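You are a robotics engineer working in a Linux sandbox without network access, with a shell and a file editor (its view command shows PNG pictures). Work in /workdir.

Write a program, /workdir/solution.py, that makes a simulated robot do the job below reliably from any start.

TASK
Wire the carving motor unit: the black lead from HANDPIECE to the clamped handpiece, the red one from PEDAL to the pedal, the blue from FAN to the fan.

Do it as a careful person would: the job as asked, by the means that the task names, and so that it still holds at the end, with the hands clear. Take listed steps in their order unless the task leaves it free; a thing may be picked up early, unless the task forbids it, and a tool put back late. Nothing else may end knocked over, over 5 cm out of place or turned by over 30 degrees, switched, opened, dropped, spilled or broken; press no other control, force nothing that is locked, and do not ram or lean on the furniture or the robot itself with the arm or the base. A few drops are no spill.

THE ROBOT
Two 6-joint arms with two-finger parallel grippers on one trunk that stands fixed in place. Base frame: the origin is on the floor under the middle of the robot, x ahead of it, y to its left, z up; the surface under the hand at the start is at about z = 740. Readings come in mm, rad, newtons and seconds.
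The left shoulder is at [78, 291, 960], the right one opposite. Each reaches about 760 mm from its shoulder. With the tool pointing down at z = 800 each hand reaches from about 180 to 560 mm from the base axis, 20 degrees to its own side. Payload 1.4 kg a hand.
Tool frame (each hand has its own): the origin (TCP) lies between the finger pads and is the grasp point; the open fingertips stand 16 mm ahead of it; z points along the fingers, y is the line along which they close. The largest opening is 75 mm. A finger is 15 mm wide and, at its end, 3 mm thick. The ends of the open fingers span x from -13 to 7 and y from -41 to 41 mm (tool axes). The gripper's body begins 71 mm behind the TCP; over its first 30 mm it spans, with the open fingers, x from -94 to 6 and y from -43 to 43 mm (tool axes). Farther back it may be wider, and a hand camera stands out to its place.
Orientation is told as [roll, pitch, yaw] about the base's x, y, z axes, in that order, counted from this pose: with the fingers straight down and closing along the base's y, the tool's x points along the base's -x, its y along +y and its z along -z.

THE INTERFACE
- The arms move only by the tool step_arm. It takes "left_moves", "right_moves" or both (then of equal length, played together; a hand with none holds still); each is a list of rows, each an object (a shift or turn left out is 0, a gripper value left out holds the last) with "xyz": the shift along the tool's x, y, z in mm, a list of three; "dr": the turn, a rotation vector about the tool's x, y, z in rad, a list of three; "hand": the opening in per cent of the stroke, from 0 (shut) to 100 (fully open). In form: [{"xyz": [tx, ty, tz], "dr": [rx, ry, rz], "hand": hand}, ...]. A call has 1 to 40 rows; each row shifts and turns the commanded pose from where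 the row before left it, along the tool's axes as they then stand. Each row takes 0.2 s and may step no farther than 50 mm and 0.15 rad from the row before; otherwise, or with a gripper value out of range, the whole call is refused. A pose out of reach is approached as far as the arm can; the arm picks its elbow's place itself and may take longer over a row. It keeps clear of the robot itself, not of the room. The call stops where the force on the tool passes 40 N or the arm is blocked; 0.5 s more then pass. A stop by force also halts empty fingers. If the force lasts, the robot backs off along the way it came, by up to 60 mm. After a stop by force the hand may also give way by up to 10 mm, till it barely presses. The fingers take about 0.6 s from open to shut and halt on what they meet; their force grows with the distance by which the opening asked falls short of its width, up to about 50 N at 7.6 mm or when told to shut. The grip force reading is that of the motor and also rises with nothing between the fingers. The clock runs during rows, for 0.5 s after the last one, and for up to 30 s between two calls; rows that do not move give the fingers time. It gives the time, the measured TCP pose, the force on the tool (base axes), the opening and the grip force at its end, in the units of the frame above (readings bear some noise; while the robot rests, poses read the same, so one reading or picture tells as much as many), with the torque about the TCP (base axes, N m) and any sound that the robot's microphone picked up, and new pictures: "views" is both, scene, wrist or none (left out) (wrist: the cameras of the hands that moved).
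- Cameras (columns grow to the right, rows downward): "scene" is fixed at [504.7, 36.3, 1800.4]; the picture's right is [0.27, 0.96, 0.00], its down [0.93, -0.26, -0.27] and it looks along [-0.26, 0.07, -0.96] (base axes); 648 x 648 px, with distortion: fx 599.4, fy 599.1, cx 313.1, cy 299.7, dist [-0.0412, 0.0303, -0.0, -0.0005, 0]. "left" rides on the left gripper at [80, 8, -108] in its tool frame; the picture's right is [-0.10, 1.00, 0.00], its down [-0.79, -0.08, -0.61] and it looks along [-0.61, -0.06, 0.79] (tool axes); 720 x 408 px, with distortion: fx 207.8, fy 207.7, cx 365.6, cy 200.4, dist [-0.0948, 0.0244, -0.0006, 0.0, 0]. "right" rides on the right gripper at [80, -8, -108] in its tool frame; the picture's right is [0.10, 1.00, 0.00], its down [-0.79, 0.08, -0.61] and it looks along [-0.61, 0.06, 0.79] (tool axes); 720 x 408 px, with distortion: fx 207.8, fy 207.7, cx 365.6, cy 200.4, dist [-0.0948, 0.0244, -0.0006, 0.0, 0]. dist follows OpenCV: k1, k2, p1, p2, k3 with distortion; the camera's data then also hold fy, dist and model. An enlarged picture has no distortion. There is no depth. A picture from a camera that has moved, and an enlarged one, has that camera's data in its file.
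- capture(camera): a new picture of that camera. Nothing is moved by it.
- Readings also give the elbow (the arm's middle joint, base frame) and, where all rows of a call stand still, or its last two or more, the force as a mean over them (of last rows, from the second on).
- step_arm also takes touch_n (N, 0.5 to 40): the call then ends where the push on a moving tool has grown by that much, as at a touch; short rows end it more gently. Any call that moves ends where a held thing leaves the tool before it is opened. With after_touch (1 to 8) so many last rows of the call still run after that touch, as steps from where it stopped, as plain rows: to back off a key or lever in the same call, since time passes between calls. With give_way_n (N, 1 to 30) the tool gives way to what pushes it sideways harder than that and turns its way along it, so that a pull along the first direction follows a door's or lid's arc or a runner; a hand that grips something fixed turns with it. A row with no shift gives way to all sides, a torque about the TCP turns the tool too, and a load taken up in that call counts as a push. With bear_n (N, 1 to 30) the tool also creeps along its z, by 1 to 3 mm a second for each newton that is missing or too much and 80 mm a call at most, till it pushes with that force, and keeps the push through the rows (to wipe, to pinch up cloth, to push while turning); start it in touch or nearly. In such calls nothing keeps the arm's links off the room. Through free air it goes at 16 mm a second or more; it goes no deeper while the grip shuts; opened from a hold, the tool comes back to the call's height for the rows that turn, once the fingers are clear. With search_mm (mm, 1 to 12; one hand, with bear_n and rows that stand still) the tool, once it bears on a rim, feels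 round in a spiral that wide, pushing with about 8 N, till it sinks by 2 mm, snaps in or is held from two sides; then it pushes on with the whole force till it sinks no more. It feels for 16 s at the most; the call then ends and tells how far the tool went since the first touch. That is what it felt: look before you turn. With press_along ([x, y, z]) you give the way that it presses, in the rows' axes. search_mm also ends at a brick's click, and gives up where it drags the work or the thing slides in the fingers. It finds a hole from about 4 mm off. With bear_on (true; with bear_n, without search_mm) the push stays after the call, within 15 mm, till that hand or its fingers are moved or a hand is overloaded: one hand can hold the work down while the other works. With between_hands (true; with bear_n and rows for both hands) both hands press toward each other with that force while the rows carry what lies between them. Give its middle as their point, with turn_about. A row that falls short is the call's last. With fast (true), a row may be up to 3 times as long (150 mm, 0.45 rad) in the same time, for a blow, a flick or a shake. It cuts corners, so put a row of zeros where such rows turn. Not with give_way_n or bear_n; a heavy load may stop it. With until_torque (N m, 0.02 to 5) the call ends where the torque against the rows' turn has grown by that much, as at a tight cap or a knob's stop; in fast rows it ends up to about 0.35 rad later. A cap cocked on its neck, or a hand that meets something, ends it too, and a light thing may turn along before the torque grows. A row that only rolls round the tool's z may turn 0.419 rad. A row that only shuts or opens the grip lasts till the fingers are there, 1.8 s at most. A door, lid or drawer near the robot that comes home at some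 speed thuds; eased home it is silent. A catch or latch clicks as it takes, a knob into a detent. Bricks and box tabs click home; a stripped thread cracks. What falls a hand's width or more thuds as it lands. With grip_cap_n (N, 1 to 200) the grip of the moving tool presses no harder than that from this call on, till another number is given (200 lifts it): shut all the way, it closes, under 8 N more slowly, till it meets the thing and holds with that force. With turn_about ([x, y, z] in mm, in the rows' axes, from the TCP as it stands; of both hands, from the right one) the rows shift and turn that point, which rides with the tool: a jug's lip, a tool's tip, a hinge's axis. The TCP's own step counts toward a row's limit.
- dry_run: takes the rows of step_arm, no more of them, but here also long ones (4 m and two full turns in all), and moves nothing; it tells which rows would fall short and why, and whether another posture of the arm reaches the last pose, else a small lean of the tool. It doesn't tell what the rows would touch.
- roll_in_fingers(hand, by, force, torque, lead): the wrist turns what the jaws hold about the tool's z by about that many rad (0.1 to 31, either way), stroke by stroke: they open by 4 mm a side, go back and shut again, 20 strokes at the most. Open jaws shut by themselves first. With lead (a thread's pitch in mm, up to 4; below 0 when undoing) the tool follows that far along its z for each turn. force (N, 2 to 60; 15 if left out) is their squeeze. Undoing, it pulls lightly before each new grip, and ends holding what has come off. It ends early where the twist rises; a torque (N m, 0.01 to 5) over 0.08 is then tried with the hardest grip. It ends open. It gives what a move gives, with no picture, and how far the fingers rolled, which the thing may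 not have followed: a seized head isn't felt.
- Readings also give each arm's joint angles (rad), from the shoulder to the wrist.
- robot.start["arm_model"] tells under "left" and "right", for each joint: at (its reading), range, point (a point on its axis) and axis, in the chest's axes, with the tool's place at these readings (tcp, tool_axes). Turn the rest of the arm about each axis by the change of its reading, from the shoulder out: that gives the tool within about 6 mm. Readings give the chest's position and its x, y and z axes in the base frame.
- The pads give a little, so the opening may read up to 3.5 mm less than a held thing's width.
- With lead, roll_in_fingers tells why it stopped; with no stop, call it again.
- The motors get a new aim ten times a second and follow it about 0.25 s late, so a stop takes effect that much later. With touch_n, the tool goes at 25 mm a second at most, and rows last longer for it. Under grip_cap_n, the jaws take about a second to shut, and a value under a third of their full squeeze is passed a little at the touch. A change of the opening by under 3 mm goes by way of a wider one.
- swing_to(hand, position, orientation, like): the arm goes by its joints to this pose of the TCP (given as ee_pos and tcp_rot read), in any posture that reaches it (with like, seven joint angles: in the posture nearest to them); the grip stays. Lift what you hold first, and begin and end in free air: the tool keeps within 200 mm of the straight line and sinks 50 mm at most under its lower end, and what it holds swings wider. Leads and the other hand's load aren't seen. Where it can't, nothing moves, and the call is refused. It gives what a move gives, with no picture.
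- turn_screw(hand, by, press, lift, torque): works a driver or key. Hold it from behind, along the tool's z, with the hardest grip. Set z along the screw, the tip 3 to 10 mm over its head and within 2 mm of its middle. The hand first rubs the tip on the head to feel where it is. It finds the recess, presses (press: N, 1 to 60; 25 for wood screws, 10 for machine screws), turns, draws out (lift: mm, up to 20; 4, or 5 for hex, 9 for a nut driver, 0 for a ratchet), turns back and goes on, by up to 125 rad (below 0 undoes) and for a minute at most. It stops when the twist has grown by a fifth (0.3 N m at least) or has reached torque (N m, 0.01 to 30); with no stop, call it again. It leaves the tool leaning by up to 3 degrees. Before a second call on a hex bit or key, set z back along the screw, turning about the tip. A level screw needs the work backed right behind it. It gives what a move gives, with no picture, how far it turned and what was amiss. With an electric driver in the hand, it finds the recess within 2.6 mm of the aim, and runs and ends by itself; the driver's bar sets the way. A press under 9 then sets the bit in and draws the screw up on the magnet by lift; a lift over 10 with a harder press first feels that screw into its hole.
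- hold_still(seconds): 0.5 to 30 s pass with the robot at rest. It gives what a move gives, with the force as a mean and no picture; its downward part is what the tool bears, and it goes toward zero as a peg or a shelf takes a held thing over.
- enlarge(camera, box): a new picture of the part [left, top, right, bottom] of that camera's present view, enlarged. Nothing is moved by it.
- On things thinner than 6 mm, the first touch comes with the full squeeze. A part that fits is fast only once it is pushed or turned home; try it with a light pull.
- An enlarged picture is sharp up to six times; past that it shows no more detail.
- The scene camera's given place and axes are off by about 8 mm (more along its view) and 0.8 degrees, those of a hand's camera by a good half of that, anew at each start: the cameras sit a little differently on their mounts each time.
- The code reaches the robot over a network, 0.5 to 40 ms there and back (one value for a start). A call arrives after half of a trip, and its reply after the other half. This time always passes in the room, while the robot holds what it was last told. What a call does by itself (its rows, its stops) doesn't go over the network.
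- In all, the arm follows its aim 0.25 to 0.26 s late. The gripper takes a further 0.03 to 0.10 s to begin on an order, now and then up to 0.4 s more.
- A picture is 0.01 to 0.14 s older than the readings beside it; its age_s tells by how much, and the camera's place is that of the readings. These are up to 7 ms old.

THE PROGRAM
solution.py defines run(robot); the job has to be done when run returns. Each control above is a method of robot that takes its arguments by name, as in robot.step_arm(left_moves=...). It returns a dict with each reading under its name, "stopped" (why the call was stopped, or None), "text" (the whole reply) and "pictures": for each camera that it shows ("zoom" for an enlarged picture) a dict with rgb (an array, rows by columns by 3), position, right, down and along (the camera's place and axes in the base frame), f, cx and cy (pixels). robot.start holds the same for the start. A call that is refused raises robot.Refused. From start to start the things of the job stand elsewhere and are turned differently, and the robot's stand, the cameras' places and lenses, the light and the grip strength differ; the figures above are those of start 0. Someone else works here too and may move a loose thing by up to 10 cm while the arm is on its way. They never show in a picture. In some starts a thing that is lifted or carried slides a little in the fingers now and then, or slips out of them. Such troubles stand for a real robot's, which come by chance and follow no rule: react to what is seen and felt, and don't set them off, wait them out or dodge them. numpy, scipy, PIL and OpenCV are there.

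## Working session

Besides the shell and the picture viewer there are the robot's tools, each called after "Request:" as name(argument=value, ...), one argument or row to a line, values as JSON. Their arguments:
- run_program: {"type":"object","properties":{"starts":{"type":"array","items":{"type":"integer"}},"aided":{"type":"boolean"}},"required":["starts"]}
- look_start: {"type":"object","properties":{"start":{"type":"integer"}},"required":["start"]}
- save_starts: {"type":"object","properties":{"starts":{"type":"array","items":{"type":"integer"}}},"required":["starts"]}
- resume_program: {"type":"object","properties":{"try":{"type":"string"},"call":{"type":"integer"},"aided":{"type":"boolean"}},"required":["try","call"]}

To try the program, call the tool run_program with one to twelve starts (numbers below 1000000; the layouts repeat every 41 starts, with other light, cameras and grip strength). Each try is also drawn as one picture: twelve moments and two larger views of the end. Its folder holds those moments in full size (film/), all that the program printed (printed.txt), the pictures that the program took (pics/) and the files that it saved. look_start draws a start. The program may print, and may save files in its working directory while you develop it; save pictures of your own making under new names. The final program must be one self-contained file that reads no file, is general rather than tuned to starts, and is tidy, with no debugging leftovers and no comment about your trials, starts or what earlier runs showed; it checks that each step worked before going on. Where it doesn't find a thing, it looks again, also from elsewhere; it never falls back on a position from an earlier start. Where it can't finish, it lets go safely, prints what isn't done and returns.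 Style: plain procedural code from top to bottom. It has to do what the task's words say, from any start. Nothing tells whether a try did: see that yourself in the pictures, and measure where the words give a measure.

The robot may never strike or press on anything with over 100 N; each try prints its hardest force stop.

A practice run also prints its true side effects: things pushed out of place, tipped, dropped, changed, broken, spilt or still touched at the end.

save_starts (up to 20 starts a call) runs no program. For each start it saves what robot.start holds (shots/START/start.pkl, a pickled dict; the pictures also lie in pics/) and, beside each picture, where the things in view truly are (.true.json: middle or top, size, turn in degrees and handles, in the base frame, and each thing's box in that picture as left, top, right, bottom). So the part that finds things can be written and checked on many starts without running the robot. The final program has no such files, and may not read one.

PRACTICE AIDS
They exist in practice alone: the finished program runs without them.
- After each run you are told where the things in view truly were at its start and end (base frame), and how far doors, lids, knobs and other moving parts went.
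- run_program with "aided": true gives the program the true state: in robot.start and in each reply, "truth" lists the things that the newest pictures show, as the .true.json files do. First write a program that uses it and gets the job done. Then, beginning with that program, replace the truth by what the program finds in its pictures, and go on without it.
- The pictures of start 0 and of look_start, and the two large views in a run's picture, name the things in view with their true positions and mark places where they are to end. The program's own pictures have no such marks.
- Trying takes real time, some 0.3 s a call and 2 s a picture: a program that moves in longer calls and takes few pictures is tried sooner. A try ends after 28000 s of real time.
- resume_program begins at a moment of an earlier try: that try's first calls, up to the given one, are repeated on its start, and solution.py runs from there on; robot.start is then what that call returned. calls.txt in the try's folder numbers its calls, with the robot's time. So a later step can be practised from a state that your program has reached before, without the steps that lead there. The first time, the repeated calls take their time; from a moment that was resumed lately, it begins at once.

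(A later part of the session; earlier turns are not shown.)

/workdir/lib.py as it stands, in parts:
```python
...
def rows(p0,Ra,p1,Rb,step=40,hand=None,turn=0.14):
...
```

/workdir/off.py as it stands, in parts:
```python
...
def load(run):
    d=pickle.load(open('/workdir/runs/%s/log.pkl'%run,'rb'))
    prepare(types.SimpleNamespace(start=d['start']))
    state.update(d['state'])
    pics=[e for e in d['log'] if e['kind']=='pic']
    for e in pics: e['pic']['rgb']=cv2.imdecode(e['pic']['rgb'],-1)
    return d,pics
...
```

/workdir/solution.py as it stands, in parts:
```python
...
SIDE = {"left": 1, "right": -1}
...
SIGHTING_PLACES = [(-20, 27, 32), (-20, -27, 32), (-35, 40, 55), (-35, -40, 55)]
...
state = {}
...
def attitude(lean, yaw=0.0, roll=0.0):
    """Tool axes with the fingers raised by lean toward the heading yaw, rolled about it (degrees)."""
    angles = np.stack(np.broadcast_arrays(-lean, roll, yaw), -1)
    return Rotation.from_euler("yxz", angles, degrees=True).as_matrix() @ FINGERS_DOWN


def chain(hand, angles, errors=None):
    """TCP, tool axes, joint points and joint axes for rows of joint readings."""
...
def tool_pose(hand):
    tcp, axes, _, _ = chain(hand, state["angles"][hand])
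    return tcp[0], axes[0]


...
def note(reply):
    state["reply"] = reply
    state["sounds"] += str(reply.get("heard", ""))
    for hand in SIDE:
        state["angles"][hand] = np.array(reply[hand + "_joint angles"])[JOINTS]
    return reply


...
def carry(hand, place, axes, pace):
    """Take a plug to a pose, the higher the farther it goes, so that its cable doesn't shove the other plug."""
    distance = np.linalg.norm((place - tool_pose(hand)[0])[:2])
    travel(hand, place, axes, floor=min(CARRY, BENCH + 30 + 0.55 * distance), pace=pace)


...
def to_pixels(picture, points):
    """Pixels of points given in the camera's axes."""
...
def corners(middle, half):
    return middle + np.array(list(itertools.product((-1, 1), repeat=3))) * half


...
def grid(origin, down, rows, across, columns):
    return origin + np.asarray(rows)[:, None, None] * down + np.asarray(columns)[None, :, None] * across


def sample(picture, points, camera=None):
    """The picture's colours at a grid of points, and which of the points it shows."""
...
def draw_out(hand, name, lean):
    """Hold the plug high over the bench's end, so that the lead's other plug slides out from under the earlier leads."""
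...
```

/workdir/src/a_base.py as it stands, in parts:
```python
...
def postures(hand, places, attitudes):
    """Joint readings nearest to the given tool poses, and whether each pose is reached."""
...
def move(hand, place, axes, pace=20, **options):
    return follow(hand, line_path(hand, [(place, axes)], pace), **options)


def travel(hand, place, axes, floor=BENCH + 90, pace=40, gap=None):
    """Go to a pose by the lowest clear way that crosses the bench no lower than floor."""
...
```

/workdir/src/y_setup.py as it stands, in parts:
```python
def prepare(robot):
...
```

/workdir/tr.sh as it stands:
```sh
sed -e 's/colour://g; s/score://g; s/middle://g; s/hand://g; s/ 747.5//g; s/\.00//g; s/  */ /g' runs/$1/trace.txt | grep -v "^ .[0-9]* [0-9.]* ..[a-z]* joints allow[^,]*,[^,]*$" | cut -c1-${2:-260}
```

```bash
cd /workdir && cat src/dev.py trn.sh maps.py pw.py; ls runs; python maps.py 3 0.8 019.47:1-12
```

```text
# ================= development harness
import pickle as _pickle, time as _time, traceback as _tb, copy as _copy, sys as _sys
np.set_printoptions(precision=1, suppress=True, linewidth=200)
_LOG = []
_OUT = open('trace.txt', 'w')
def _say(*a): print(*a, file=_OUT, flush=True)
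def _snap():
    return _copy.deepcopy({k: v for k, v in state.items() if k not in ('robot', 'lens', 'reply')})
class _Rec:
    def __init__(s, r): s.r = r; s.start = r.start; s.Refused = r.Refused; s.n = 0; s.truth = r.start.get('truth'); s.known = {t['name']: t for t in s.truth or []}
    def __getattr__(s, name):
        def f(**k):
            r = getattr(s.r, name)(**k); s.n += 1
            if r.get('pictures') and 'truth' in r: s.truth = r['truth']; s.known.update({t['name']: t for t in s.truth})
            _LOG.append(dict(kind='call', n=s.n, name=name, args=k, reply={a: b for a, b in r.items() if a != 'pictures'}, command=_copy.deepcopy(state.get('command')), errors=_copy.deepcopy(state.get('errors')), stack=[x.name for x in _tb.extract_stack()[-8:-1]]))
            extra = [l for l in r['text'].split('\n') if not l.startswith(('time', 'left_', 'right_', 'chest', 'stops so far')) and 'joints allow' not in l]
            if extra and name not in ('enlarge', 'capture'): _say('   #%d' % s.n, r.get('time'), [e[:170] for e in extra])
            return r
        return f
_shoot = shoot
def shoot(hand, points=None):
    p = _shoot(hand, points)
    d = dict(p); d['rgb'] = cv2.imencode('.png', p['rgb'])[1]
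    _LOG.append(dict(kind='pic', n=state['robot'].n, by=_sys._getframe(1).f_code.co_name, pic=d, points=points, truth=state['robot'].truth, gap=finger_gap(hand), errors=_copy.deepcopy(state['errors']), sockets=_copy.deepcopy(state['sockets']), plugged=set(state['plugged'])))
    return p
def _short(v):
    if isinstance(v, np.ndarray):
        if v.shape == (3, 3): return 'att' + str(Rotation.from_matrix(v @ FINGERS_DOWN).as_euler('yxz', degrees=True).round())
        return str(v) if v.size < 8 else 'arr'
    if isinstance(v, dict): return 'pic' if 'rgb' in v else '{' + ','.join('%s:%s' % (k, _short(x)) for k, x in v.items()) + '}'
    if isinstance(v, (list, tuple)): return '(' + ', '.join(_short(x) for x in v) + ')'
    if isinstance(v, (float, np.floating)): return '%.2f' % v
    return str(v)
def _trace(name):
    f = globals()[name]
    def g(*a, **k):
        r = f(*a, **k)
        _say('#%d t=%.0f %s(%s) -> %s' % (state['robot'].n, state['reply']['time'], name, ', '.join(x for x in a if isinstance(x, str)), _short(r)[:700]))
        if name in _AFTER: _AFTER[name](r, *a, **k)
        return r
    globals()[name] = g
_AFTER = {}
exec(open('/workdir/src/devtrace.py').read())
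_run = run
def run(robot):
    t = _time.time(); c = _time.process_time()
    try: _run(_Rec(robot)); _verdict(state["robot"])
    except Exception: print(_tb.format_exc()[-600:]); _say(_tb.format_exc())
    print('real %.0f s, cpu %.0f s, pics %d' % (_time.time() - t, _time.process_time() - c, sum(e['kind'] == 'pic' for e in _LOG)))
    _pickle.dump(dict(start=robot.start, log=_LOG, state=_snap()), open('log.pkl', 'wb'))
# trn.sh run from to [width]
sh tr.sh $1 ${4:-200} | awk -v a=$2 -v b=$3 '{ if (match($1,/^#[0-9]+/)) n=substr($1,2)+0; if (n>=a && n<=b) print }' | grep -v map_bench
# maps.py cols scale run[:first-last] ... : the bench at each mapping, with what was done after it
import sys
exec(open('off.py').read())
ims=[]
for a in sys.argv[3:]:
    run,_,span=a.partition(':'); d,pics=load('%s_start%s'%tuple(run.split('.')))
    M=[e for e in pics if e['by']=='map_bench']; lo,hi=map(int,(span or '1-99').split('-'))
    h=state['sockets']['HANDPIECE']; o=np.r_[h[0]+25,h[1]+450,747.5]; cell=1.5
    g=grid(o,-X,np.arange(0,290,cell),-Y,np.arange(0,960,cell))
    px=lambda q:(int((o[1]-q[1])/cell),int((o[0]-q[0])/cell))
    for k in range(lo,min(hi+1,len(M)//2)):
        l,r=sorted(M[2*k:2*k+2],key=lambda e:e['pic']['hand']); state['errors']=l['errors']
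        a_,b_=sample(l['pic'],g)[0],sample(r['pic'],g)[0]; w=g.shape[1]//2
        im=np.ascontiguousarray((255*(np.hstack([a_[:,:w],b_[:,w:]])/230).clip(0,1)**.8).astype(np.uint8))
        n0=M[2*k+1]['n']; n1=M[2*k+2]['n'] if 2*k+2<len(M) else 1e9; prev=None
        for e in d['log']:
            if e['kind']=='call' and n0<e['n']<n1 and 'set_gap' in e['stack']:
                hd='left' if 'left_moves' in e['args'] else 'right'; p=px(chain(hd,np.array(e['reply'][hd+'_joint angles'])[JOINTS])[0][0])
                col=(0,255,0) if hd=='left' else (255,255,0)
                if e['args'][hd+'_moves'][0]['hand']==0: prev=p; cv2.circle(im,p,6,col,1)
                elif prev: cv2.arrowedLine(im,prev,p,col,1,tipLength=8/(np.hypot(*np.subtract(p,prev))+8))
        cv2.putText(im,'%s/%d #%d'%(run[4:],k,n0),(3,14),0,.5,(255,255,255),1); ims.append(im)
save(ims,int(sys.argv[1]),scale=float(sys.argv[2]))
# pw.py cols scale run:n,n,n ... : the pictures at or last before these calls
import sys
exec(open('off.py').read())
ims=[]
for a in sys.argv[3:]:
  run,ns=a.split(':'); d,pics=load(run if '_' in run else '%s_start%s'%tuple(run.split('.')))
  for n in ns.split(','):
    n,_,k=n.partition('~'); i=max(j for j,e in enumerate(pics) if e['n']<=int(n))
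    for e in pics[i-int(k or 1)+1:i+1]:
        im=np.ascontiguousarray((255*(e['pic']['rgb'][::-1,::-1]/255)**.75).astype(np.uint8)); cv2.putText(im,'%s #%d'%(run,e['n']),(5,28),0,1,(255,255,0),2); ims.append(im)
save(ims,int(sys.argv[1]),scale=float(sys.argv[2]))
002_start1
003_start0
004_start0
005_start0
006_start0
007_start0
008_start0
009_start0
010_start0
011_start0
011_start10
011_start12
011_start17
011_start5
011_start8
012_start0
012_start12
012_start17
012_start8
013_start0
014_start0
015_start0
016_start0
016_start1
016_start10
016_start14
016_start17
016_start19
016_start4
016_start8
017_start0
017_start1
017_start10
017_start14
017_start17
017_start19
017_start4
017_start8
018_start12
018_start2
018_start3
018_start5
018_start58
018_start6
018_start60
018_start7
019_start11
019_start13
019_start15
019_start16
019_start18
019_start46
019_start47
019_start9
```

View /workdir/tmp/m.png

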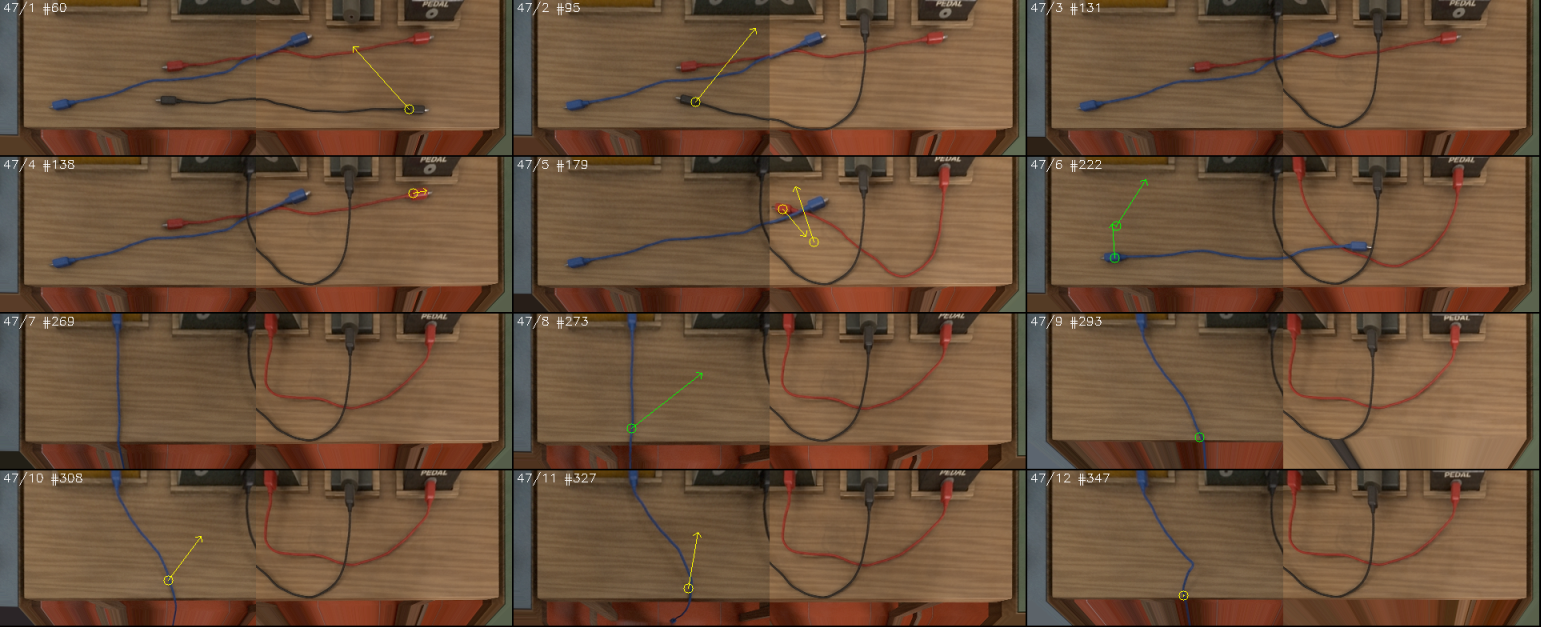

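```bash
cd /workdir && sh trn.sh 019_start47 222 312 220; cat off.py; python pw.py 3 0.6 019.47:262~6
```

```text
#222 t=341 next_socket() -> fan
#222 t=341 plan_shift(fan) -> ({left,lean:15,ahead:3.50,roll:0,flip:0,lift:4}, {blue,0.82,[363.7 254.1],yaw:63})
#225 t=349 look_near(left) -> {blue,0.93,[296.7 250.7],yaw:94.50}
 true [300.0, 247.0, 747.0] 90 err [-3.3 3.7 0.5]
#227 t=353 straddle() -> [296.7 250.7]
#228 t=354 set_gap(left) -> 13.90
 pose ([296.8 246.5 760. ], att[-15. -0. 95.]) tip z 2.7
#229 t=356 pick() -> ([-0.8 -0. 13.2], [-1. -0. 0.3])
 grasp ['left', 15, 3.5, 0, 0, 4.0]
#232 t=362 set_gap(left) -> 28.10
 pose ([361.3 251.3 761.5], att[-15. 0. 63.]) tip z 4.2
#234 t=364 look_near(left) -> {blue,0.94,[363.7 257.1],yaw:66}
 true [365.0, 252.0, 747.0] 90 err [-1.3 5.1 0.5]
#236 t=367 look_near(left) -> {blue,0.92,[363.7 257.6],yaw:66}
 true [365.0, 252.0, 747.0] 90 err [-1.3 5.6 0.5]
#241 t=374 straddle() -> [363.9 258. 746.7]
#242 t=375 set_gap(left) -> 14.20
 pose ([356.5 243.6 757.6], att[-48. 0. 66.]) tip z 1.6
#243 t=377 pick() -> ([-2.7 -0. 19.3], [-0.7 0. 0.7])
 grasp ['left', 48, 15, 0, 0, 0]
#245 t=385 draw_out(left, fan) -> None
 pose ([ 402.2 190. 1042.2], att[-47. 1. -0.]) tip z 286.0
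 #246 388.2 ['heard: thud']
#249 t=390 sight_socket(left, fan) -> [474.7 188.2 772.5]
#250 t=394 line_up(left) -> 0.63
 true tip [-7.5 1. 1. ] 92 model [-7.8 1.6 1.1]
 #260 403.3 ['heard: snap']
#263 t=407 press_home(left) -> True
 path -4.4,-0,-1 -1.1,1,-0 0.8,1,-1 1.9,1,-2 1.9,1,-3 3.5,1,-1 5.2,1,-1 7.7,1,0 12.1,2,0* 9.5,0,-2 9.1,-1,-2 9.8,-0,-2
#264 t=409 set_gap(left) -> 28.10
 pose ([442.7 189.2 781.6], att[-49. 0. -0.]) tip z 25.8
#269 t=416 next_socket() -> FAN
#273 t=420 next_socket() -> FAN
#273 t=420 plan_haul(blue, FAN) -> ({blue,cable:True,[272.1 189.6],yaw:173.34}, {left,lean:0,ahead:0,roll:0,flip:180,lift:0}, {blue,cable:True,[371.7 58. ],yaw:233.34})
#276 t=426 look_near(left) -> {blue,cable:True,[271.7 189.2],yaw:173.84}
 true [458.0, 185.0, 772.0] 91 err [-186.3 4.2 -24.5]
#281 t=432 straddle() -> [271.8 189.2 746.8]
#282 t=434 set_gap(left) -> 2
 pose ([270.7 190. 757.3], att[ 0. -0. -6.]) tip z 1.3
#283 t=436 pick() -> ([-1.2 -0. 10.5], [1. 0. 0.])
 grasp ['left', 0, 0, 0, 180, 0]
#287 t=449 set_gap(left) -> 28.10
 pose ([374.2 57. 758.9], att[-0. -1. 53.]) tip z 2.8
#289 t=451 look_near(left) -> {blue,cable:True,[359.4 97.6],yaw:-160.86}
 true [458.0, 185.0, 772.0] 90 err [-98.6 -87.4 -24.5]
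#293 t=456 next_socket() -> FAN
#293 t=456 plan_haul(blue, FAN) -> ({blue,cable:True,[274.1 93.9],yaw:-156.62}, {left,lean:0,ahead:0,roll:0,flip:0,lift:0}, {blue,cable:True,[383.1 78.9],yaw:-126.62})
#296 t=466 look_near(left) -> {blue,cable:True,[273.9 94.1],yaw:-161.64}
 true [458.0, 184.0, 772.0] 89 err [-184.1 -89.9 -24.5]
 #297 466.9 ["left hand out of reach, approached as far as the arm can: row 2 (row 2: the arm would meet the robot's body; short by 10.0 mm and 0.017 rad)"]
 #298 467.6 ["left hand out of reach, approached as far as the arm can: row 1 (row 1: the arm would meet the robot's body; short by 10.0 mm and 0.017 rad)"]
#300 t=469 straddle() -> [275.4 94.6 802. ]
#301 t=471 set_gap(left) -> 0
 pose ([255. 87.3 812.5], att[ -0. 0. -158.]) tip z 56.5
#302 t=472 set_gap(left) -> 28.10
 pose ([255. 87.3 812.5], att[ -0. 0. -158.]) tip z 56.5
#303 t=474 pick() -> None
 grasp ['left', 0, 0, 0, 0, 0]
#308 t=482 next_socket() -> FAN
#308 t=482 plan_haul(blue, FAN) -> ({blue,cable:True,[278.2 93.1],yaw:-163.27}, {right,lean:0,ahead:0,roll:0,flip:180,lift:0}, {blue,cable:True,[369.8 32.2],yaw:-103.27})
#311 t=491 look_near(right) -> {blue,cable:True,[279.1 94.1],yaw:-160.24}
 true [458.0, 184.0, 772.0] 89 err [-178.9 -89.9 -24.5]
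import pickle,types,time,sys,glob,copy
_parts=sorted(glob.glob('/workdir/src/[a-w]_*.py'))+['/workdir/src/y_setup.py']
for _f in _parts: exec(compile(open(_f).read(),_f,'exec'))
np.set_printoptions(precision=1,suppress=True,linewidth=200)
LAY={0:(521,110),1:(521,-40),2:(571,160),3:(571,110),4:(571,-40),5:(521,10),6:(521,-40),7:(521,60),8:(521,10),9:(571,110),10:(621,-40),11:(521,-40),12:(621,160),13:(521,110),14:(621,160),15:(521,110),16:(571,160),17:(471,110),18:(571,110),19:(471,110)}
def true_sockets(s):
    x0,y0=LAY[s%41]
    return {k:np.array(v,float) for k,v in dict(HANDPIECE=(x0-62.5,y0,780),PEDAL=(x0-62.5,y0-78,780),FAN=(x0-62.5,y0+78,780),handpiece=(x0-96.5,y0-210,785),pedal=(x0-72.5,y0-350,764),fan=(x0-47.5,y0+225,772)).items()}
def load(run):
    d=pickle.load(open('/workdir/runs/%s/log.pkl'%run,'rb'))
    prepare(types.SimpleNamespace(start=d['start']))
    state.update(d['state'])
    pics=[e for e in d['log'] if e['kind']=='pic']
    for e in pics: e['pic']['rgb']=cv2.imdecode(e['pic']['rgb'],-1)
    return d,pics
def save(ims,cols=1,name='/workdir/tmp/m.png',scale=1):
    ims=[np.clip(np.dstack([i]*3) if i.ndim==2 else i,0,255).astype(np.uint8) for i in ims]
    h=max(i.shape[0] for i in ims)+2;w=max(i.shape[1] for i in ims)+2
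    M=np.zeros((h*((len(ims)+cols-1)//cols),w*cols,3),np.uint8)
    for k,i in enumerate(ims): M[k//cols*h:k//cols*h+i.shape[0],k%cols*w:k%cols*w+i.shape[1]]=i
    if scale!=1: M=cv2.resize(M,None,fx=scale,fy=scale,interpolation=cv2.INTER_AREA if scale<1 else cv2.INTER_NEAREST)
    cv2.imwrite(name,M[...,::-1])
def true_plugs(truth):
    return [(t['name'].split()[0],np.array(t['centre'])) for t in truth if t['name'].endswith('plug')]
def paint(view,pic,plugs=()):
    c=sample(pic,view['points'])[0]*(0.35+0.4*view['wood']+0.25*view['shown'])[...,None]
    c[view['red']]=(255,0,0);c[view['blue']]=(0,80,255);c[view['black']]=(0,160,0)
    c=np.ascontiguousarray(c)
    for p in plugs:
        px=lambda q:tuple(((q-view['points'][0,0])[1::-1]/view['cell']).round().astype(int).tolist())
        cv2.line(c,px(p['middle']),px(p['middle']+25*heading(p['yaw'])),(255,255,255),1); cv2.circle(c,px(p['middle']),2,(255,255,255),-1)
    return c[::-1,::-1]
```

View /workdir/tmp/m.png

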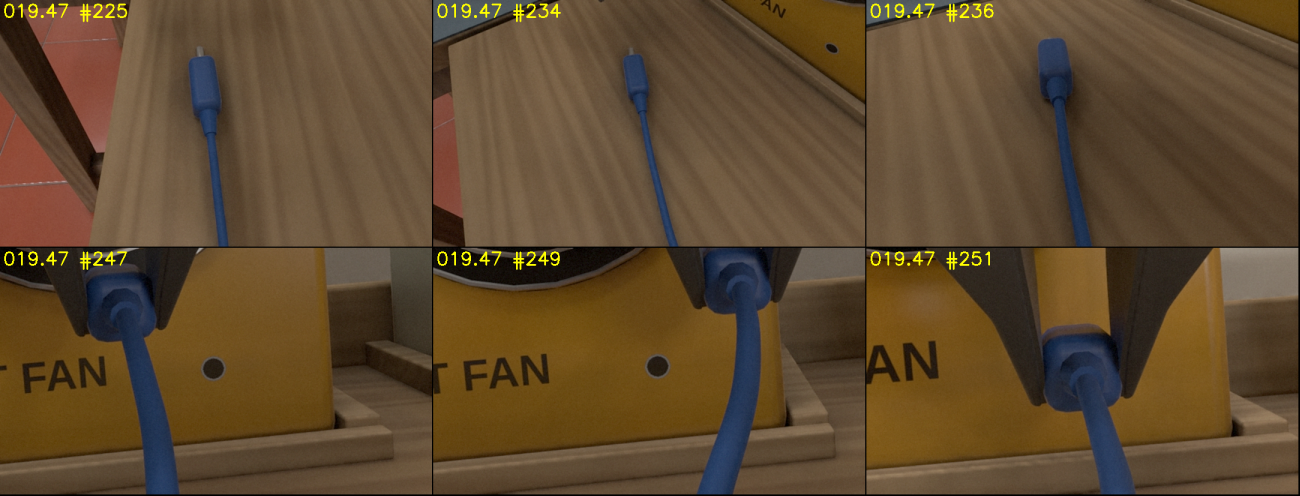

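```bash
cd /workdir && cat src/x_resume.py src/x_exp.py; cat tr.sh; sed -n 240,250p runs/019_start47/calls.txt | cut -c1-150; ls runs/019_start47 runs/019_start47/film; python -c "import mujoco" 2>&1 | tail -1
```

```text
import pickle, types
np.set_printoptions(precision=1, suppress=True, linewidth=200)
def restore(robot, run, n):
    d = pickle.load(open('/workdir/runs/%s/log.pkl' % run, 'rb'))
    prepare(types.SimpleNamespace(start=d['start']))
    state.update(d['state']); state['robot'] = robot
    for e in d['log']:
        if e['n'] > n: break
        if e['kind'] == 'pic': state.update(sockets=e['sockets'], plugged=e['plugged'])
        elif e['kind'] == 'call': state.update(errors=e['errors'], command=e['command'])
    for hand in SIDE:
        t, a, _, _ = chain(hand, state['command'][hand], np.zeros(18)); state['aim'][hand] = t[0], a[0]
    note(robot.start)
def truth(hand, colour):
    r = state['robot'].capture(camera=hand)
    t = min([t for t in r['truth'] if t['name'] == colour + ' plug'], key=lambda t: np.linalg.norm(t['centre'] - tool_pose(hand)[0]))
    return t['centre'], t['tilt'], t['foot_top_z']
def show(hand, tip, socket):
    tcp, axes = tool_pose(hand); r = state['reply']
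    print('tip', tcp + axes @ tip - socket, 'att', Rotation.from_matrix(axes @ FINGERS_DOWN).as_euler('yxz', degrees=True), 'dq', ((state['command'][hand] - state['angles'][hand]) * 1000).round(), r[hand + '_contact_force'], r[hand + '_ft_torque'], r.get('heard', ''), r['stopped'] or '')
def run(robot):
    restore(robot, '012_start0', 137); hand = 'right'
    tip = np.array([-4.8, 0, 15.3]) + 25 * np.array([-np.cos(np.radians(36)), 0, np.sin(np.radians(36))]) - 2.5*Z@attitude(36); socket = np.array([427.4, -103.2, 785.1])
    axes = attitude(37)
    K = np.array([80, 80, 80, 13, 10, 10.])
    def push(seq, off, lead, rest=2):
        seq=np.array(seq,float)
        q = postures(hand, socket + off + seq[:,:1] * X - axes @ tip, [axes]*len(seq))[0]
        tcp, ax, P, A = chain(hand, q)
        command(hand, q + lead + jacobian(tcp + ax @ tip, P, A)[:, 0] * seq[:,1:] / 1000 / K, rest=rest); print(seq[-1], end=' '); show(hand, tip, socket)
    for off in ((0,-1.5,3),(0,-1.5,5),(0,-1.5,-2),(0,2,0),(0,-4.5,0),(0,-1.5,0)):
        off=np.array(off); print('off',off,line_up(hand, tip, socket + off - 4 * X, axes),truth(hand, 'black'))
        lead = state['command'][hand] - state['angles'][hand]
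        push([(-2,0),(0,0),(2,1),(4,2),(5,3),(6,4),(6,5)],off,lead); print(truth(hand, 'black'))
        if off[1]!=-1.5 or off[2]: move(hand, socket - 20 * X - axes @ tip, axes, pace=8)
    for f in (8,10,12,14,16,18,20,23):
        push([(9,f-1),(10,f)],off,lead)
        if 'heard' in state['reply']: break
    print(truth(hand, 'black'))
sed -e 's/colour://g; s/score://g; s/middle://g; s/hand://g; s/ 747.5//g; s/\.00//g; s/  */ /g' runs/$1/trace.txt | grep -v "^ .[0-9]* [0-9.]* ..[a-z]* joints allow[^,]*,[^,]*$" | cut -c1-${2:-260}
240 373.3 s step_arm
241 374.0 s step_arm
242 375.4 s step_arm
243 377.1 s step_arm
244 382.1 s step_arm
245 385.1 s step_arm
246 388.2 s step_arm
247 388.2 s enlarge
248 390.0 s step_arm
249 390.1 s enlarge
250 393.9 s step_arm
runs/019_start47:
calls.txt
film
film.png
log.pkl
pics
printed.txt
solution.py
trace.txt

runs/019_start47/film:
00_0s.png
01_39s.png
02_67s.png
03_103s.png
04_129s.png
05_184s.png
06_227s.png
07_314s.png
08_388s.png
09_534s.png
10_629s.png
11_719s.png
```

```bash
cd /workdir && cat > src/x_resume.py <<'E'
import pickle, types
np.set_printoptions(precision=0, suppress=True, linewidth=200)
def restore(robot, run, n):
    d = pickle.load(open('/workdir/runs/%s/log.pkl' % run, 'rb'))
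    prepare(types.SimpleNamespace(start=d['start']))
    state.update(d['state']); state['robot'] = robot; state.update(failed=[], laid=[])
    for e in d['log']:
        if e['n'] > n: break
        if e['kind'] == 'pic': state.update(sockets=e['sockets'], plugged=e['plugged'])
        elif e['kind'] == 'call': state.update(errors=e['errors'], command=e['command'])
    for hand in SIDE:
        t, a, _, _ = chain(hand, state['command'][hand], np.zeros(18)); state['aim'][hand] = t[0], a[0]; state['aim_known'][hand] = True
    note(robot.start)
    lens = d['start']['pictures']['scene']; ax = np.array([lens['right'], lens['down'], lens['along']]).T
    low, high = state['bench']
    px = to_pixels(lens, (corners(np.r_[(low + high) / 2, 740], np.r_[(high - low) / 2, 0]) - lens['position']) @ ax)
    c = px.mean(0); h = np.ptp(px, axis=0).max() / 2
    c = np.clip(c, h, 648 - h); FILM['box'] = [int(v) for v in np.r_[c - h, c + h]]
FILM = dict(n=0, every=0, ims=[], colour='blue')
def frame(tag=''):
    r = state['robot'].enlarge(camera='scene', box=FILM['box']); p = r['pictures']['zoom']
    low, high = state['bench']
    g = grid(np.array([low[0] + 300, high[1] + 20, 745]), -X, np.arange(0, 420, 1.8), -Y, np.arange(0, 930, 1.8))
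    im = sample(p, g, (np.array(p['position']), np.array([p['right'], p['down'], p['along']]).T))[0]
    im = np.ascontiguousarray((255 * (im / 240).clip(0, 1) ** .8).astype(np.uint8))
    cv2.putText(im, '%d %s' % (len(FILM['ims']), tag), (3, 14), 0, .5, (255, 255, 0), 1)
    print(len(FILM['ims']), tag, [np.array(t['centre']) for t in r.get('truth', []) if t['name'] == FILM['colour'] + ' plug'], state['sounds'][-12:])
    FILM['ims'].append(im); ims = FILM['ims'] + [im * 0] * (-len(FILM['ims']) % 3)
    cv2.imwrite('/workdir/tmp/film.png' if False else 'strip.png', np.vstack([np.hstack(ims[k:k + 3]) for k in range(0, len(ims), 3)])[..., ::-1])
_step = step
def step(hand, rows, **options):
    if not FILM['every']: return _step(hand, rows, **options)
    ok = True
    for k in range(0, len(rows), FILM['every']):
        ok &= _step(hand, rows[k:k + FILM['every']], **options); frame(str(tool_pose(hand)[0]))
    return ok
E
cat > bx.sh <<'E'
cd /workdir; cat src/[a-w]_*.py src/y_setup.py src/z_main.py src/x_resume.py src/x_exp.py > solution.py
E
cat > src/x_exp.py <<'E'
def run(robot):
    restore(robot, '019_start47', 243); hand = 'left'
    frame(); FILM['every'] = 4
    draw_out(hand, 'fan', 48)
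    tip = np.array([-2.7, 0, 19.3]) + 25 * np.array([-.67, 0, .74]); axes = attitude(50)
    carry(hand, state['sockets']['fan'] + SIGHTING_PLACES[0] - axes @ tip, axes, pace=25)
E
sh bx.sh
```

```text
(no output)
```

Request:
resume_program(
  try="019_start47",
  call=243,
  aided=true,
)

```text
start 47: the program crashed; ended at 377 s after 1 calls; force stops 0; side effects: mm blue lead a is still touched; picture: runs/020_start47/film.png
truly, at the start (base frame, mm): red lead middle [390.0, -148.0, 743.0]; red plug middle [363.0, 81.0, 747.0], turned 113.0 degrees; red plug middle [417.0, -376.0, 747.0], turned 129.0 degrees; blue lead middle [345.0, 69.0, 743.0]; blue plug middle [290.0, 292.0, 747.0], turned 70.0 degrees; blue plug middle [413.0, -150.0, 748.0], turned -69.0 degrees; black lead middle [291.0, -137.0, 743.0]; black plug middle [298.0, 92.0, 747.0], turned 91.0 degrees; black plug middle [283.0, -367.0, 747.0], turned 35.0 degrees; clamped handpiece middle [505.0, -250.0, 772.0], turned -90.0 degrees; carving motor unit middle [522.0, -40.0, 800.0], turned -90.0 degrees; speed pedal middle [517.0, -390.0, 765.0], turned -90.0 degrees; dust fan middle [529.0, 220.0, 837.0], turned -90.0 degrees
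truly, at the end (base frame, mm): red lead middle [337.0, -252.0, 750.0]; red plug middle [443.0, -118.0, 779.0], turned -2.0 degrees; red plug middle [434.0, -390.0, 763.0], turned 179.0 degrees; blue lead middle [324.0, 30.0, 751.0]; blue plug middle [365.0, 252.0, 777.0], turned -24.0 degrees; blue plug middle [324.0, -199.0, 748.0], turned -83.0 degrees; black lead middle [315.0, -144.0, 758.0]; black plug middle [444.0, -40.0, 780.0], turned -20.0 degrees; black plug middle [410.0, -249.0, 784.0], turned -176.0 degrees; dust fan middle [529.0, 220.0, 837.0], turned -90.0 degrees; gold ball burr middle [325.0, 445.0, 770.0], turned -90.0 degrees; blue taper burr middle [325.0, 485.0, 771.0], turned -90.0 degrees; burr block middle [325.0, 485.0, 750.0], turned -90.0 degrees; ribbed lock ring middle [170.0, 450.0, 755.0], turned -90.0 degrees; collet spindle middle [325.0, 525.0, 789.0], turned -90.0 degrees; speed pedal middle [518.0, -390.0, 765.0], turned -90.0 degrees
Traceback (most recent call last):
  File "solution.py", line 1363, in run
    frame(); FILM['every'] = 4
    ~~~~~^^
  File "solution.py", line 1345, in frame
    r = state['robot'].enlarge(camera='scene', box=FILM['box']); p = r['pictures']['zoom']
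Refused: -24 is not a number from 0 to 648
```

```bash
cd /workdir && sed -i 's|h = np.ptp(px, axis=0).max() / 2$|h = min(323, np.ptp(px, axis=0).max() / 2)|' src/x_resume.py && sh bx.sh
```

```text
(no output)
```

Request:
resume_program(
  try="019_start47",
  call=243,
  aided=true,
)

```text
start 47: the program ran to its end; ended at 395 s after 27 calls; force stops 0; side effects: mm blue lead a is still touched; picture: runs/021_start47/film.png
truly, at the start (base frame, mm): red lead middle [390.0, -148.0, 743.0]; red plug middle [363.0, 81.0, 747.0], turned 113.0 degrees; red plug middle [417.0, -376.0, 747.0], turned 129.0 degrees; blue lead middle [345.0, 69.0, 743.0]; blue plug middle [290.0, 292.0, 747.0], turned 70.0 degrees; blue plug middle [413.0, -150.0, 748.0], turned -69.0 degrees; black lead middle [291.0, -137.0, 743.0]; black plug middle [298.0, 92.0, 747.0], turned 91.0 degrees; black plug middle [283.0, -367.0, 747.0], turned 35.0 degrees; clamped handpiece middle [505.0, -250.0, 772.0], turned -90.0 degrees; carving motor unit middle [522.0, -40.0, 800.0], turned -90.0 degrees; speed pedal middle [517.0, -390.0, 765.0], turned -90.0 degrees; dust fan middle [529.0, 220.0, 837.0], turned -90.0 degrees
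truly, at the end (base frame, mm): red lead middle [346.0, -232.0, 755.0]; red plug middle [443.0, -117.0, 780.0], turned -65.0 degrees; red plug middle [434.0, -389.0, 763.0], turned 166.0 degrees; blue lead middle [295.0, 242.0, 776.0]; blue plug middle [425.0, 213.0, 803.0], turned -4.0 degrees; blue plug middle [292.0, 99.0, 747.0], turned -173.0 degrees; black lead middle [315.0, -143.0, 760.0]; black plug middle [444.0, -40.0, 780.0], turned -129.0 degrees; black plug middle [410.0, -249.0, 784.0], turned -176.0 degrees; dust fan middle [529.0, 220.0, 837.0], turned -90.0 degrees; gold ball burr middle [325.0, 445.0, 770.0], turned -90.0 degrees; carving motor unit middle [521.0, -40.0, 800.0], turned -90.0 degrees; blue taper burr middle [325.0, 485.0, 771.0], turned -90.0 degrees; burr block middle [325.0, 485.0, 750.0], turned -90.0 degrees; speed pedal middle [518.0, -390.0, 765.0], turned -90.0 degrees; collet spindle middle [325.0, 525.0, 789.0], turned -90.0 degrees
0  [array([365., 252., 777.]), array([ 324., -199.,  748.])] snapthudsnap
1 [364. 251. 842.] [array([371., 260., 831.]), array([ 327., -185.,  748.])] snapthudsnap
2 [364. 271. 896.] [array([371., 279., 885.]), array([ 329., -153.,  749.])] snapthudsnap
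3 [365. 292. 954.] [array([373., 300., 942.]), array([ 345., -113.,  753.])] snapthudsnap
4 [ 367.  311. 1008.] [array([376., 318., 997.]), array([365., -92., 799.])] snapthudsnap
5 [ 368.  327. 1047.] [array([ 378.,  334., 1036.]), array([307., 103., 747.])] snapthudsnap
6 [ 367.  327. 1048.] [array([ 377.,  334., 1036.]), array([307., 103., 747.])] snapthudsnap
7 [ 381.  270. 1050.] [array([ 395.,  275., 1038.]), array([307., 102., 747.])] snapthudsnap
8 [ 400.  203. 1042.] [array([ 416.,  202., 1032.]), array([307., 102., 747.])] snapthudsnap
9 [ 402.  188. 1041.] [array([ 418.,  187., 1029.]), array([307., 102., 747.])] snapthudsnap
10 [402. 201. 951.] [array([418., 198., 941.]), array([292.,  99., 747.])] snapthudsnap
11 [399. 214. 847.] [array([414., 211., 838.]), array([292.,  99., 747.])] snapthudsnap
12 [410. 216. 812.] [array([425., 213., 803.]), array([292.,  99., 747.])] snapthudsnap
13 [411. 216. 813.] [array([425., 213., 803.]), array([292.,  99., 747.])] snapthudsnap
```

View /workdir/runs/021_start47/strip.png

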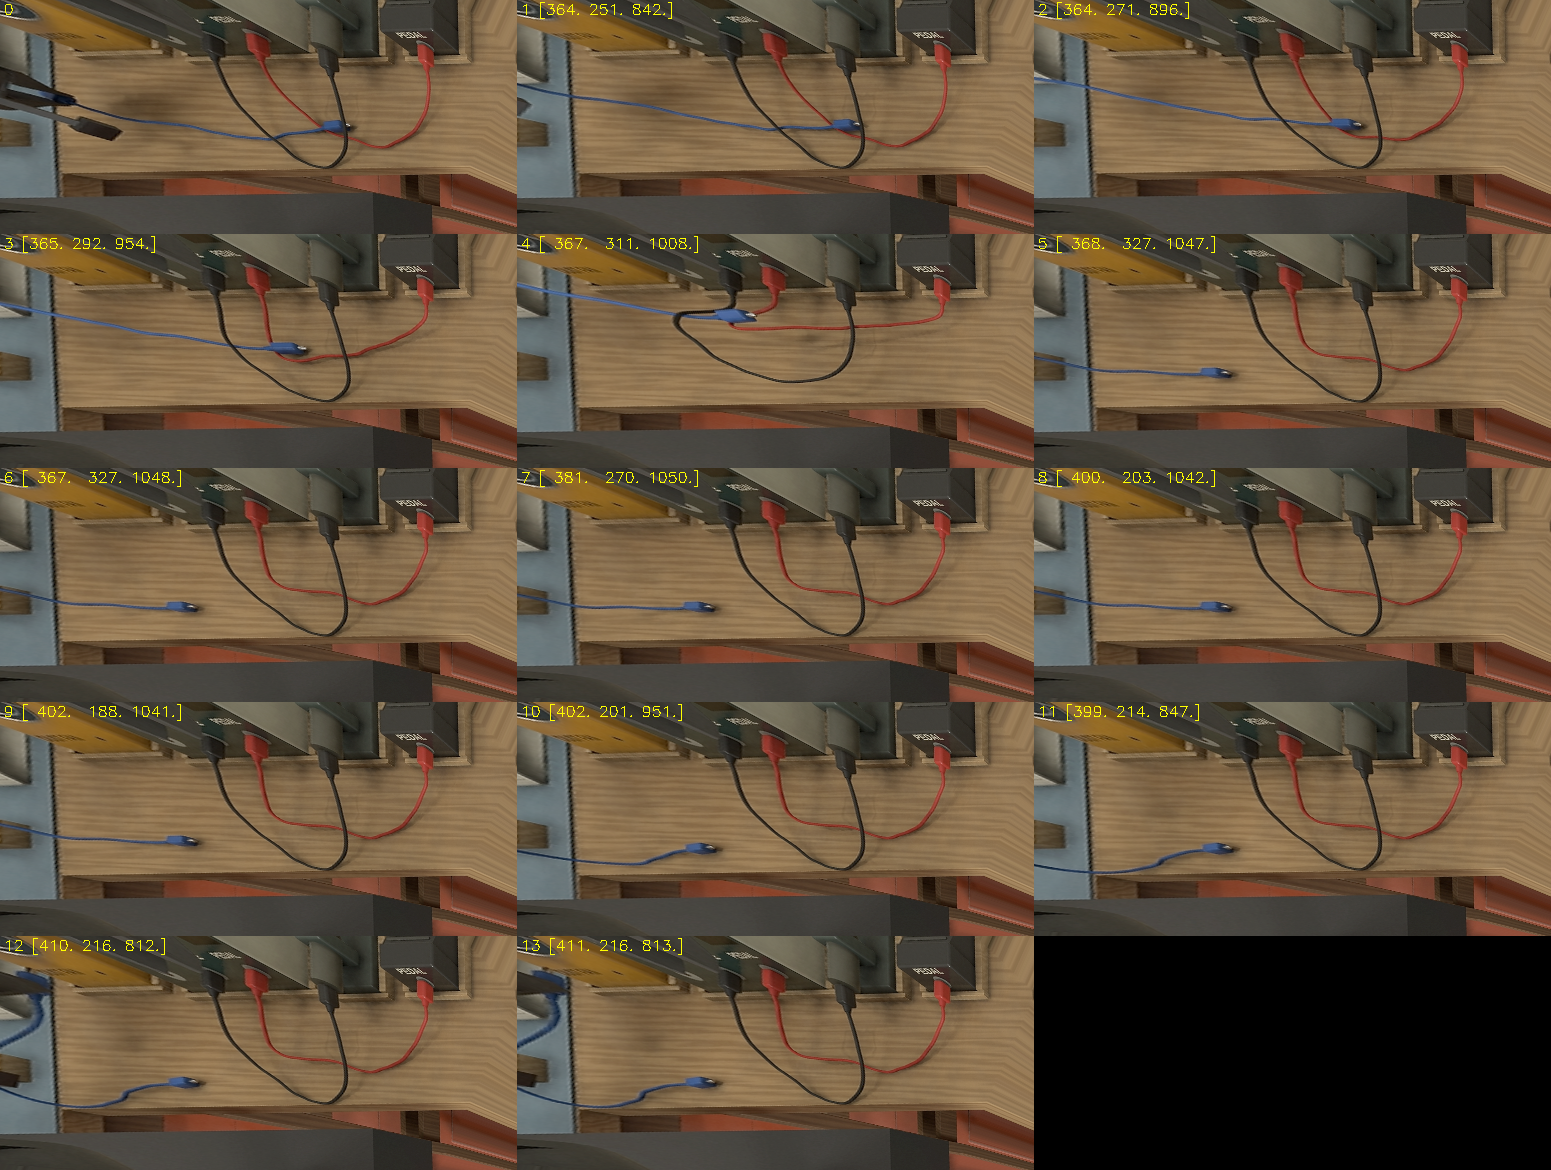

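```bash
cd /workdir && cat > t33.py <<'E'
exec(open('off.py').read())
d,pics=load('019_start47')
print(state['model']['left']['range'].T)
for h in (440,500):
  for x in (340,400,450,500):
    for y in (0,100,300,420):
        s=''
        for yaw in (0,30,60):
            L=np.arange(30,121,15)
            ok=postures('left',[[x,y,740+h]]*len(L),attitude(L,yaw))[1]
            s+=' yaw%d '%yaw+''.join('.#'[int(o)] for o in ok)
        print(h,x,y,s)
E
python t33.py
```

```text
[[-2.6 -1.5  0.  -1.5  0.  -2.1]
 [ 3.   2.1  3.1  1.5  3.1  2.1]]
440 340 0  yaw0 ..####. yaw30 ....... yaw60 .......
440 340 100  yaw0 .#####. yaw30 ....... yaw60 .......
440 340 300  yaw0 .###### yaw30 .#####. yaw60 .......
440 340 420  yaw0 .###### yaw30 .###### yaw60 ..####.
440 400 0  yaw0 ..####. yaw30 ....... yaw60 .......
440 400 100  yaw0 .#####. yaw30 ...##.. yaw60 .......
440 400 300  yaw0 .###### yaw30 .#####. yaw60 .......
440 400 420  yaw0 .###### yaw30 .###### yaw60 ..####.
440 450 0  yaw0 ..####. yaw30 ....... yaw60 .......
440 450 100  yaw0 ..##### yaw30 ...##.. yaw60 .......
440 450 300  yaw0 .###### yaw30 .#####. yaw60 ...#...
440 450 420  yaw0 .###### yaw30 .###### yaw60 ..####.
440 500 0  yaw0 ...#### yaw30 ....##. yaw60 .......
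440 500 100  yaw0 ..##### yaw30 ...###. yaw60 .......
440 500 300  yaw0 .###### yaw30 ..####. yaw60 ...##..
440 500 420  yaw0 ..##### yaw30 ..##### yaw60 ..####.
500 340 0  yaw0 ...###. yaw30 ....... yaw60 .......
500 340 100  yaw0 ..##### yaw30 ....... yaw60 .......
500 340 300  yaw0 ..##### yaw30 ..##### yaw60 .......
500 340 420  yaw0 ..##### yaw30 ..##### yaw60 ..####.
500 400 0  yaw0 ...#### yaw30 ....... yaw60 .......
500 400 100  yaw0 ..##### yaw30 ....#.. yaw60 .......
500 400 300  yaw0 ..##### yaw30 ..##### yaw60 .......
500 400 420  yaw0 ..##### yaw30 ..##### yaw60 ..####.
500 450 0  yaw0 ...#### yaw30 ....... yaw60 .......
500 450 100  yaw0 ..##### yaw30 ....##. yaw60 .......
500 450 300  yaw0 ..##### yaw30 ..##### yaw60 .......
500 450 420  yaw0 ..##### yaw30 ..##### yaw60 ...###.
500 500 0  yaw0 ...#### yaw30 ....##. yaw60 .......
500 500 100  yaw0 ...#### yaw30 ....##. yaw60 .......
500 500 300  yaw0 ..##### yaw30 ...#### yaw60 ....##.
500 500 420  yaw0 ..##### yaw30 ..##### yaw60 ...####
```

```bash
cd /workdir && sed -i 's|high\[1\] + 20, 745|high[1] + 110, 745|' src/x_resume.py && cat > src/x_exp.py <<'E'
def run(robot):
    restore(robot, '019_start47', 243); hand = 'left'; print(state['bench'])
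    home, socket = state['sockets']['FAN'], state['sockets']['fan']
    travel(hand, np.array([370, 325, 1040.]), attitude(55, 40), pace=15); frame()
    move(hand, np.array([400, 250, 1200.]), attitude(85, 10), pace=15); frame()
    move(hand, np.array([430, 110, 1220.]), attitude(85, 0), pace=12); frame()
    for k in range(2): step(hand, [{}]); frame()
    FILM['every'] = 8
    move(hand, np.array([430, 130, 1120.]), attitude(80, 0), pace=10)
    move(hand, np.array([410, 300, 950.]), attitude(50, 0), pace=15)
    tip = np.array([-2.7, 0, 19.3]) + 25 * np.array([-.67, 0, .74]); axes = attitude(50)
    carry(hand, state['sockets']['fan'] + SIGHTING_PLACES[0] - axes @ tip, axes, pace=25)
E
sh bx.sh
```

```text
(no output)
```

Request:
resume_program(
  try="019_start47",
  call=243,
  aided=true,
)

```text
start 47: the program ran to its end; ended at 405 s after 24 calls; force stops 0; side effects: mm blue lead a is still touched; picture: runs/022_start47/film.png
truly, at the start (base frame, mm): red lead middle [390.0, -148.0, 743.0]; red plug middle [363.0, 81.0, 747.0], turned 113.0 degrees; red plug middle [417.0, -376.0, 747.0], turned 129.0 degrees; blue lead middle [345.0, 69.0, 743.0]; blue plug middle [290.0, 292.0, 747.0], turned 70.0 degrees; blue plug middle [413.0, -150.0, 748.0], turned -69.0 degrees; black lead middle [291.0, -137.0, 743.0]; black plug middle [298.0, 92.0, 747.0], turned 91.0 degrees; black plug middle [283.0, -367.0, 747.0], turned 35.0 degrees; clamped handpiece middle [505.0, -250.0, 772.0], turned -90.0 degrees; carving motor unit middle [522.0, -40.0, 800.0], turned -90.0 degrees; speed pedal middle [517.0, -390.0, 765.0], turned -90.0 degrees; dust fan middle [529.0, 220.0, 837.0], turned -90.0 degrees
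truly, at the end (base frame, mm): red lead middle [357.0, -219.0, 771.0]; red plug middle [442.0, -117.0, 780.0], turned -121.0 degrees; red plug middle [433.0, -389.0, 763.0], turned 138.0 degrees; blue lead middle [319.0, 190.0, 772.0]; blue plug middle [428.0, 212.0, 805.0], turned -9.0 degrees; blue plug middle [402.0, 68.0, 747.0], turned -22.0 degrees; black lead middle [316.0, -144.0, 766.0]; black plug middle [444.0, -40.0, 780.0], turned -155.0 degrees; black plug middle [410.0, -249.0, 786.0], turned -22.0 degrees; dust fan middle [529.0, 220.0, 837.0], turned -90.0 degrees; gold ball burr middle [325.0, 445.0, 770.0], turned -90.0 degrees; carving motor unit middle [521.0, -40.0, 800.0], turned -90.0 degrees; blue taper burr middle [325.0, 485.0, 771.0], turned -90.0 degrees; burr block middle [325.0, 485.0, 750.0], turned -90.0 degrees; speed pedal middle [518.0, -390.0, 765.0], turned -90.0 degrees; collet spindle middle [325.0, 525.0, 789.0], turned -90.0 degrees
(array([ 248., -520.]), array([575., 364.]))
0  [array([ 384.,  319., 1026.]), array([388., -83., 820.])] snapthudsnap
1  [array([ 414.,  238., 1185.]), array([332.,  -7., 814.])] snapthudsnap
2  [array([ 450.,  108., 1217.]), array([404.,  92., 768.])] snapthudsnap
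3  [array([ 450.,  108., 1217.]), array([427.,  78., 769.])] snapthudsnap
4  [array([ 450.,  108., 1217.]), array([388., 116., 770.])] snapthudsnap
5 [ 431.  128. 1149.] [array([ 448.,  124., 1146.]), array([409.,  69., 754.])] snapthudsnap
6 [ 431.  133. 1125.] [array([ 448.,  129., 1122.]), array([406.,  69., 751.])] snapthudsnap
7 [ 423.  213. 1048.] [array([ 440.,  209., 1041.]), array([406.,  74., 747.])] snapthudsnap
8 [413. 295. 957.] [array([428., 292., 947.]), array([402.,  68., 747.])] snapthudsnap
9 [412. 303. 950.] [array([427., 299., 940.]), array([402.,  68., 747.])] snapthudsnap
10 [412. 214. 813.] [array([426., 212., 804.]), array([402.,  68., 747.])] snapthudsnap
11 [412. 214. 814.] [array([428., 212., 805.]), array([402.,  68., 747.])] snapthudsnap
```

View /workdir/runs/022_start47/strip.png

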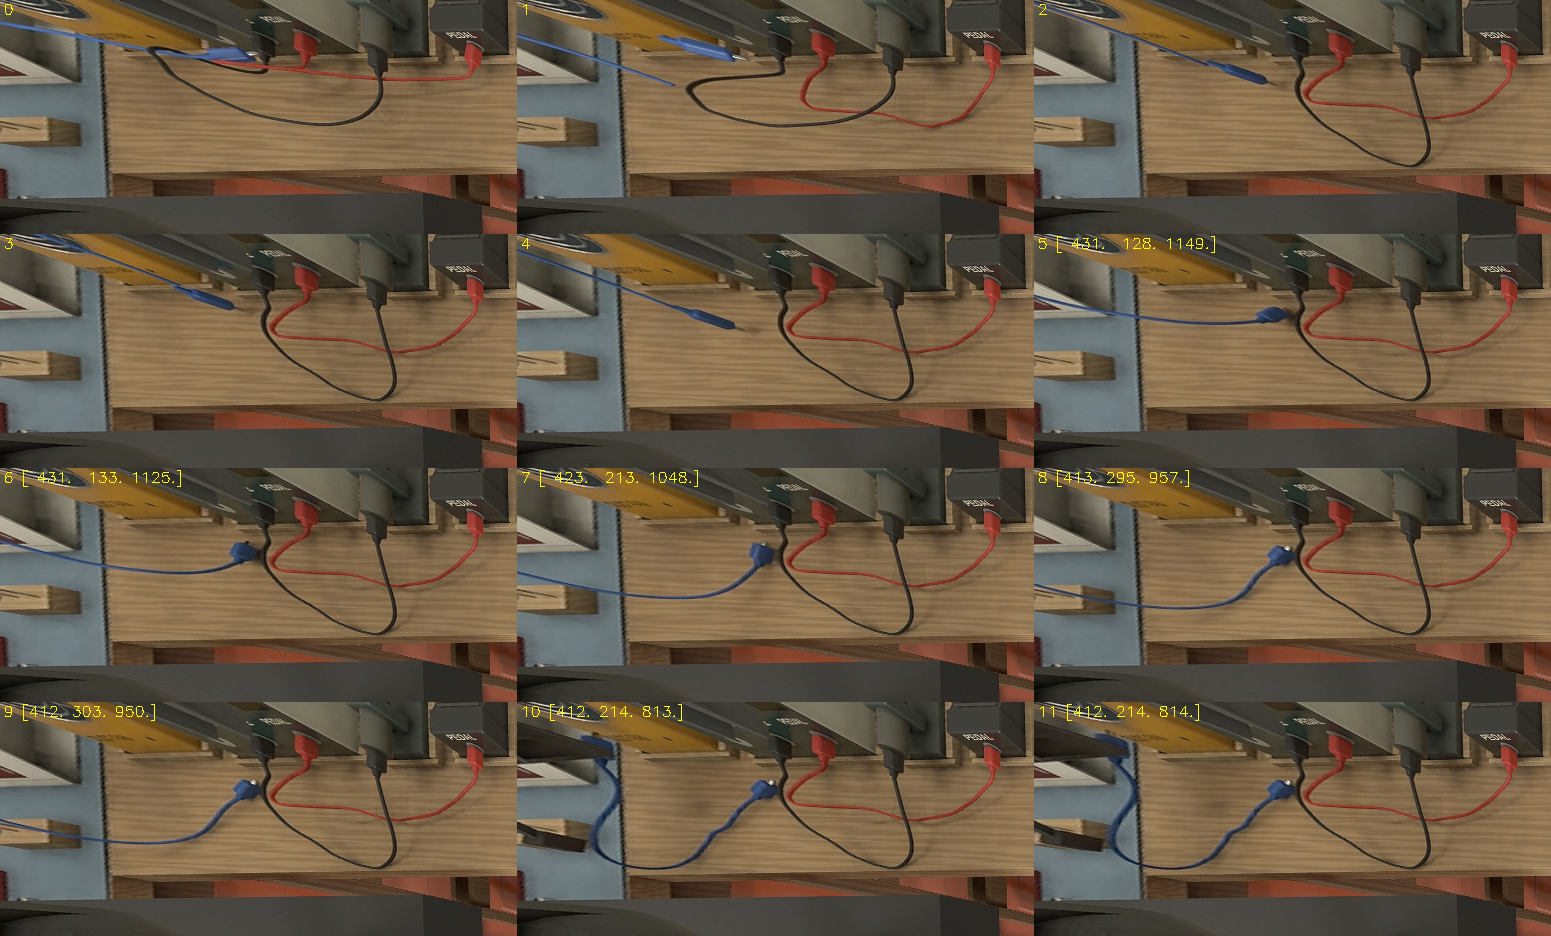

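```bash
cd /workdir && python maps.py 3 0.8 018.6:3-8 019.15:1-13 
```

```text
(no output)
```

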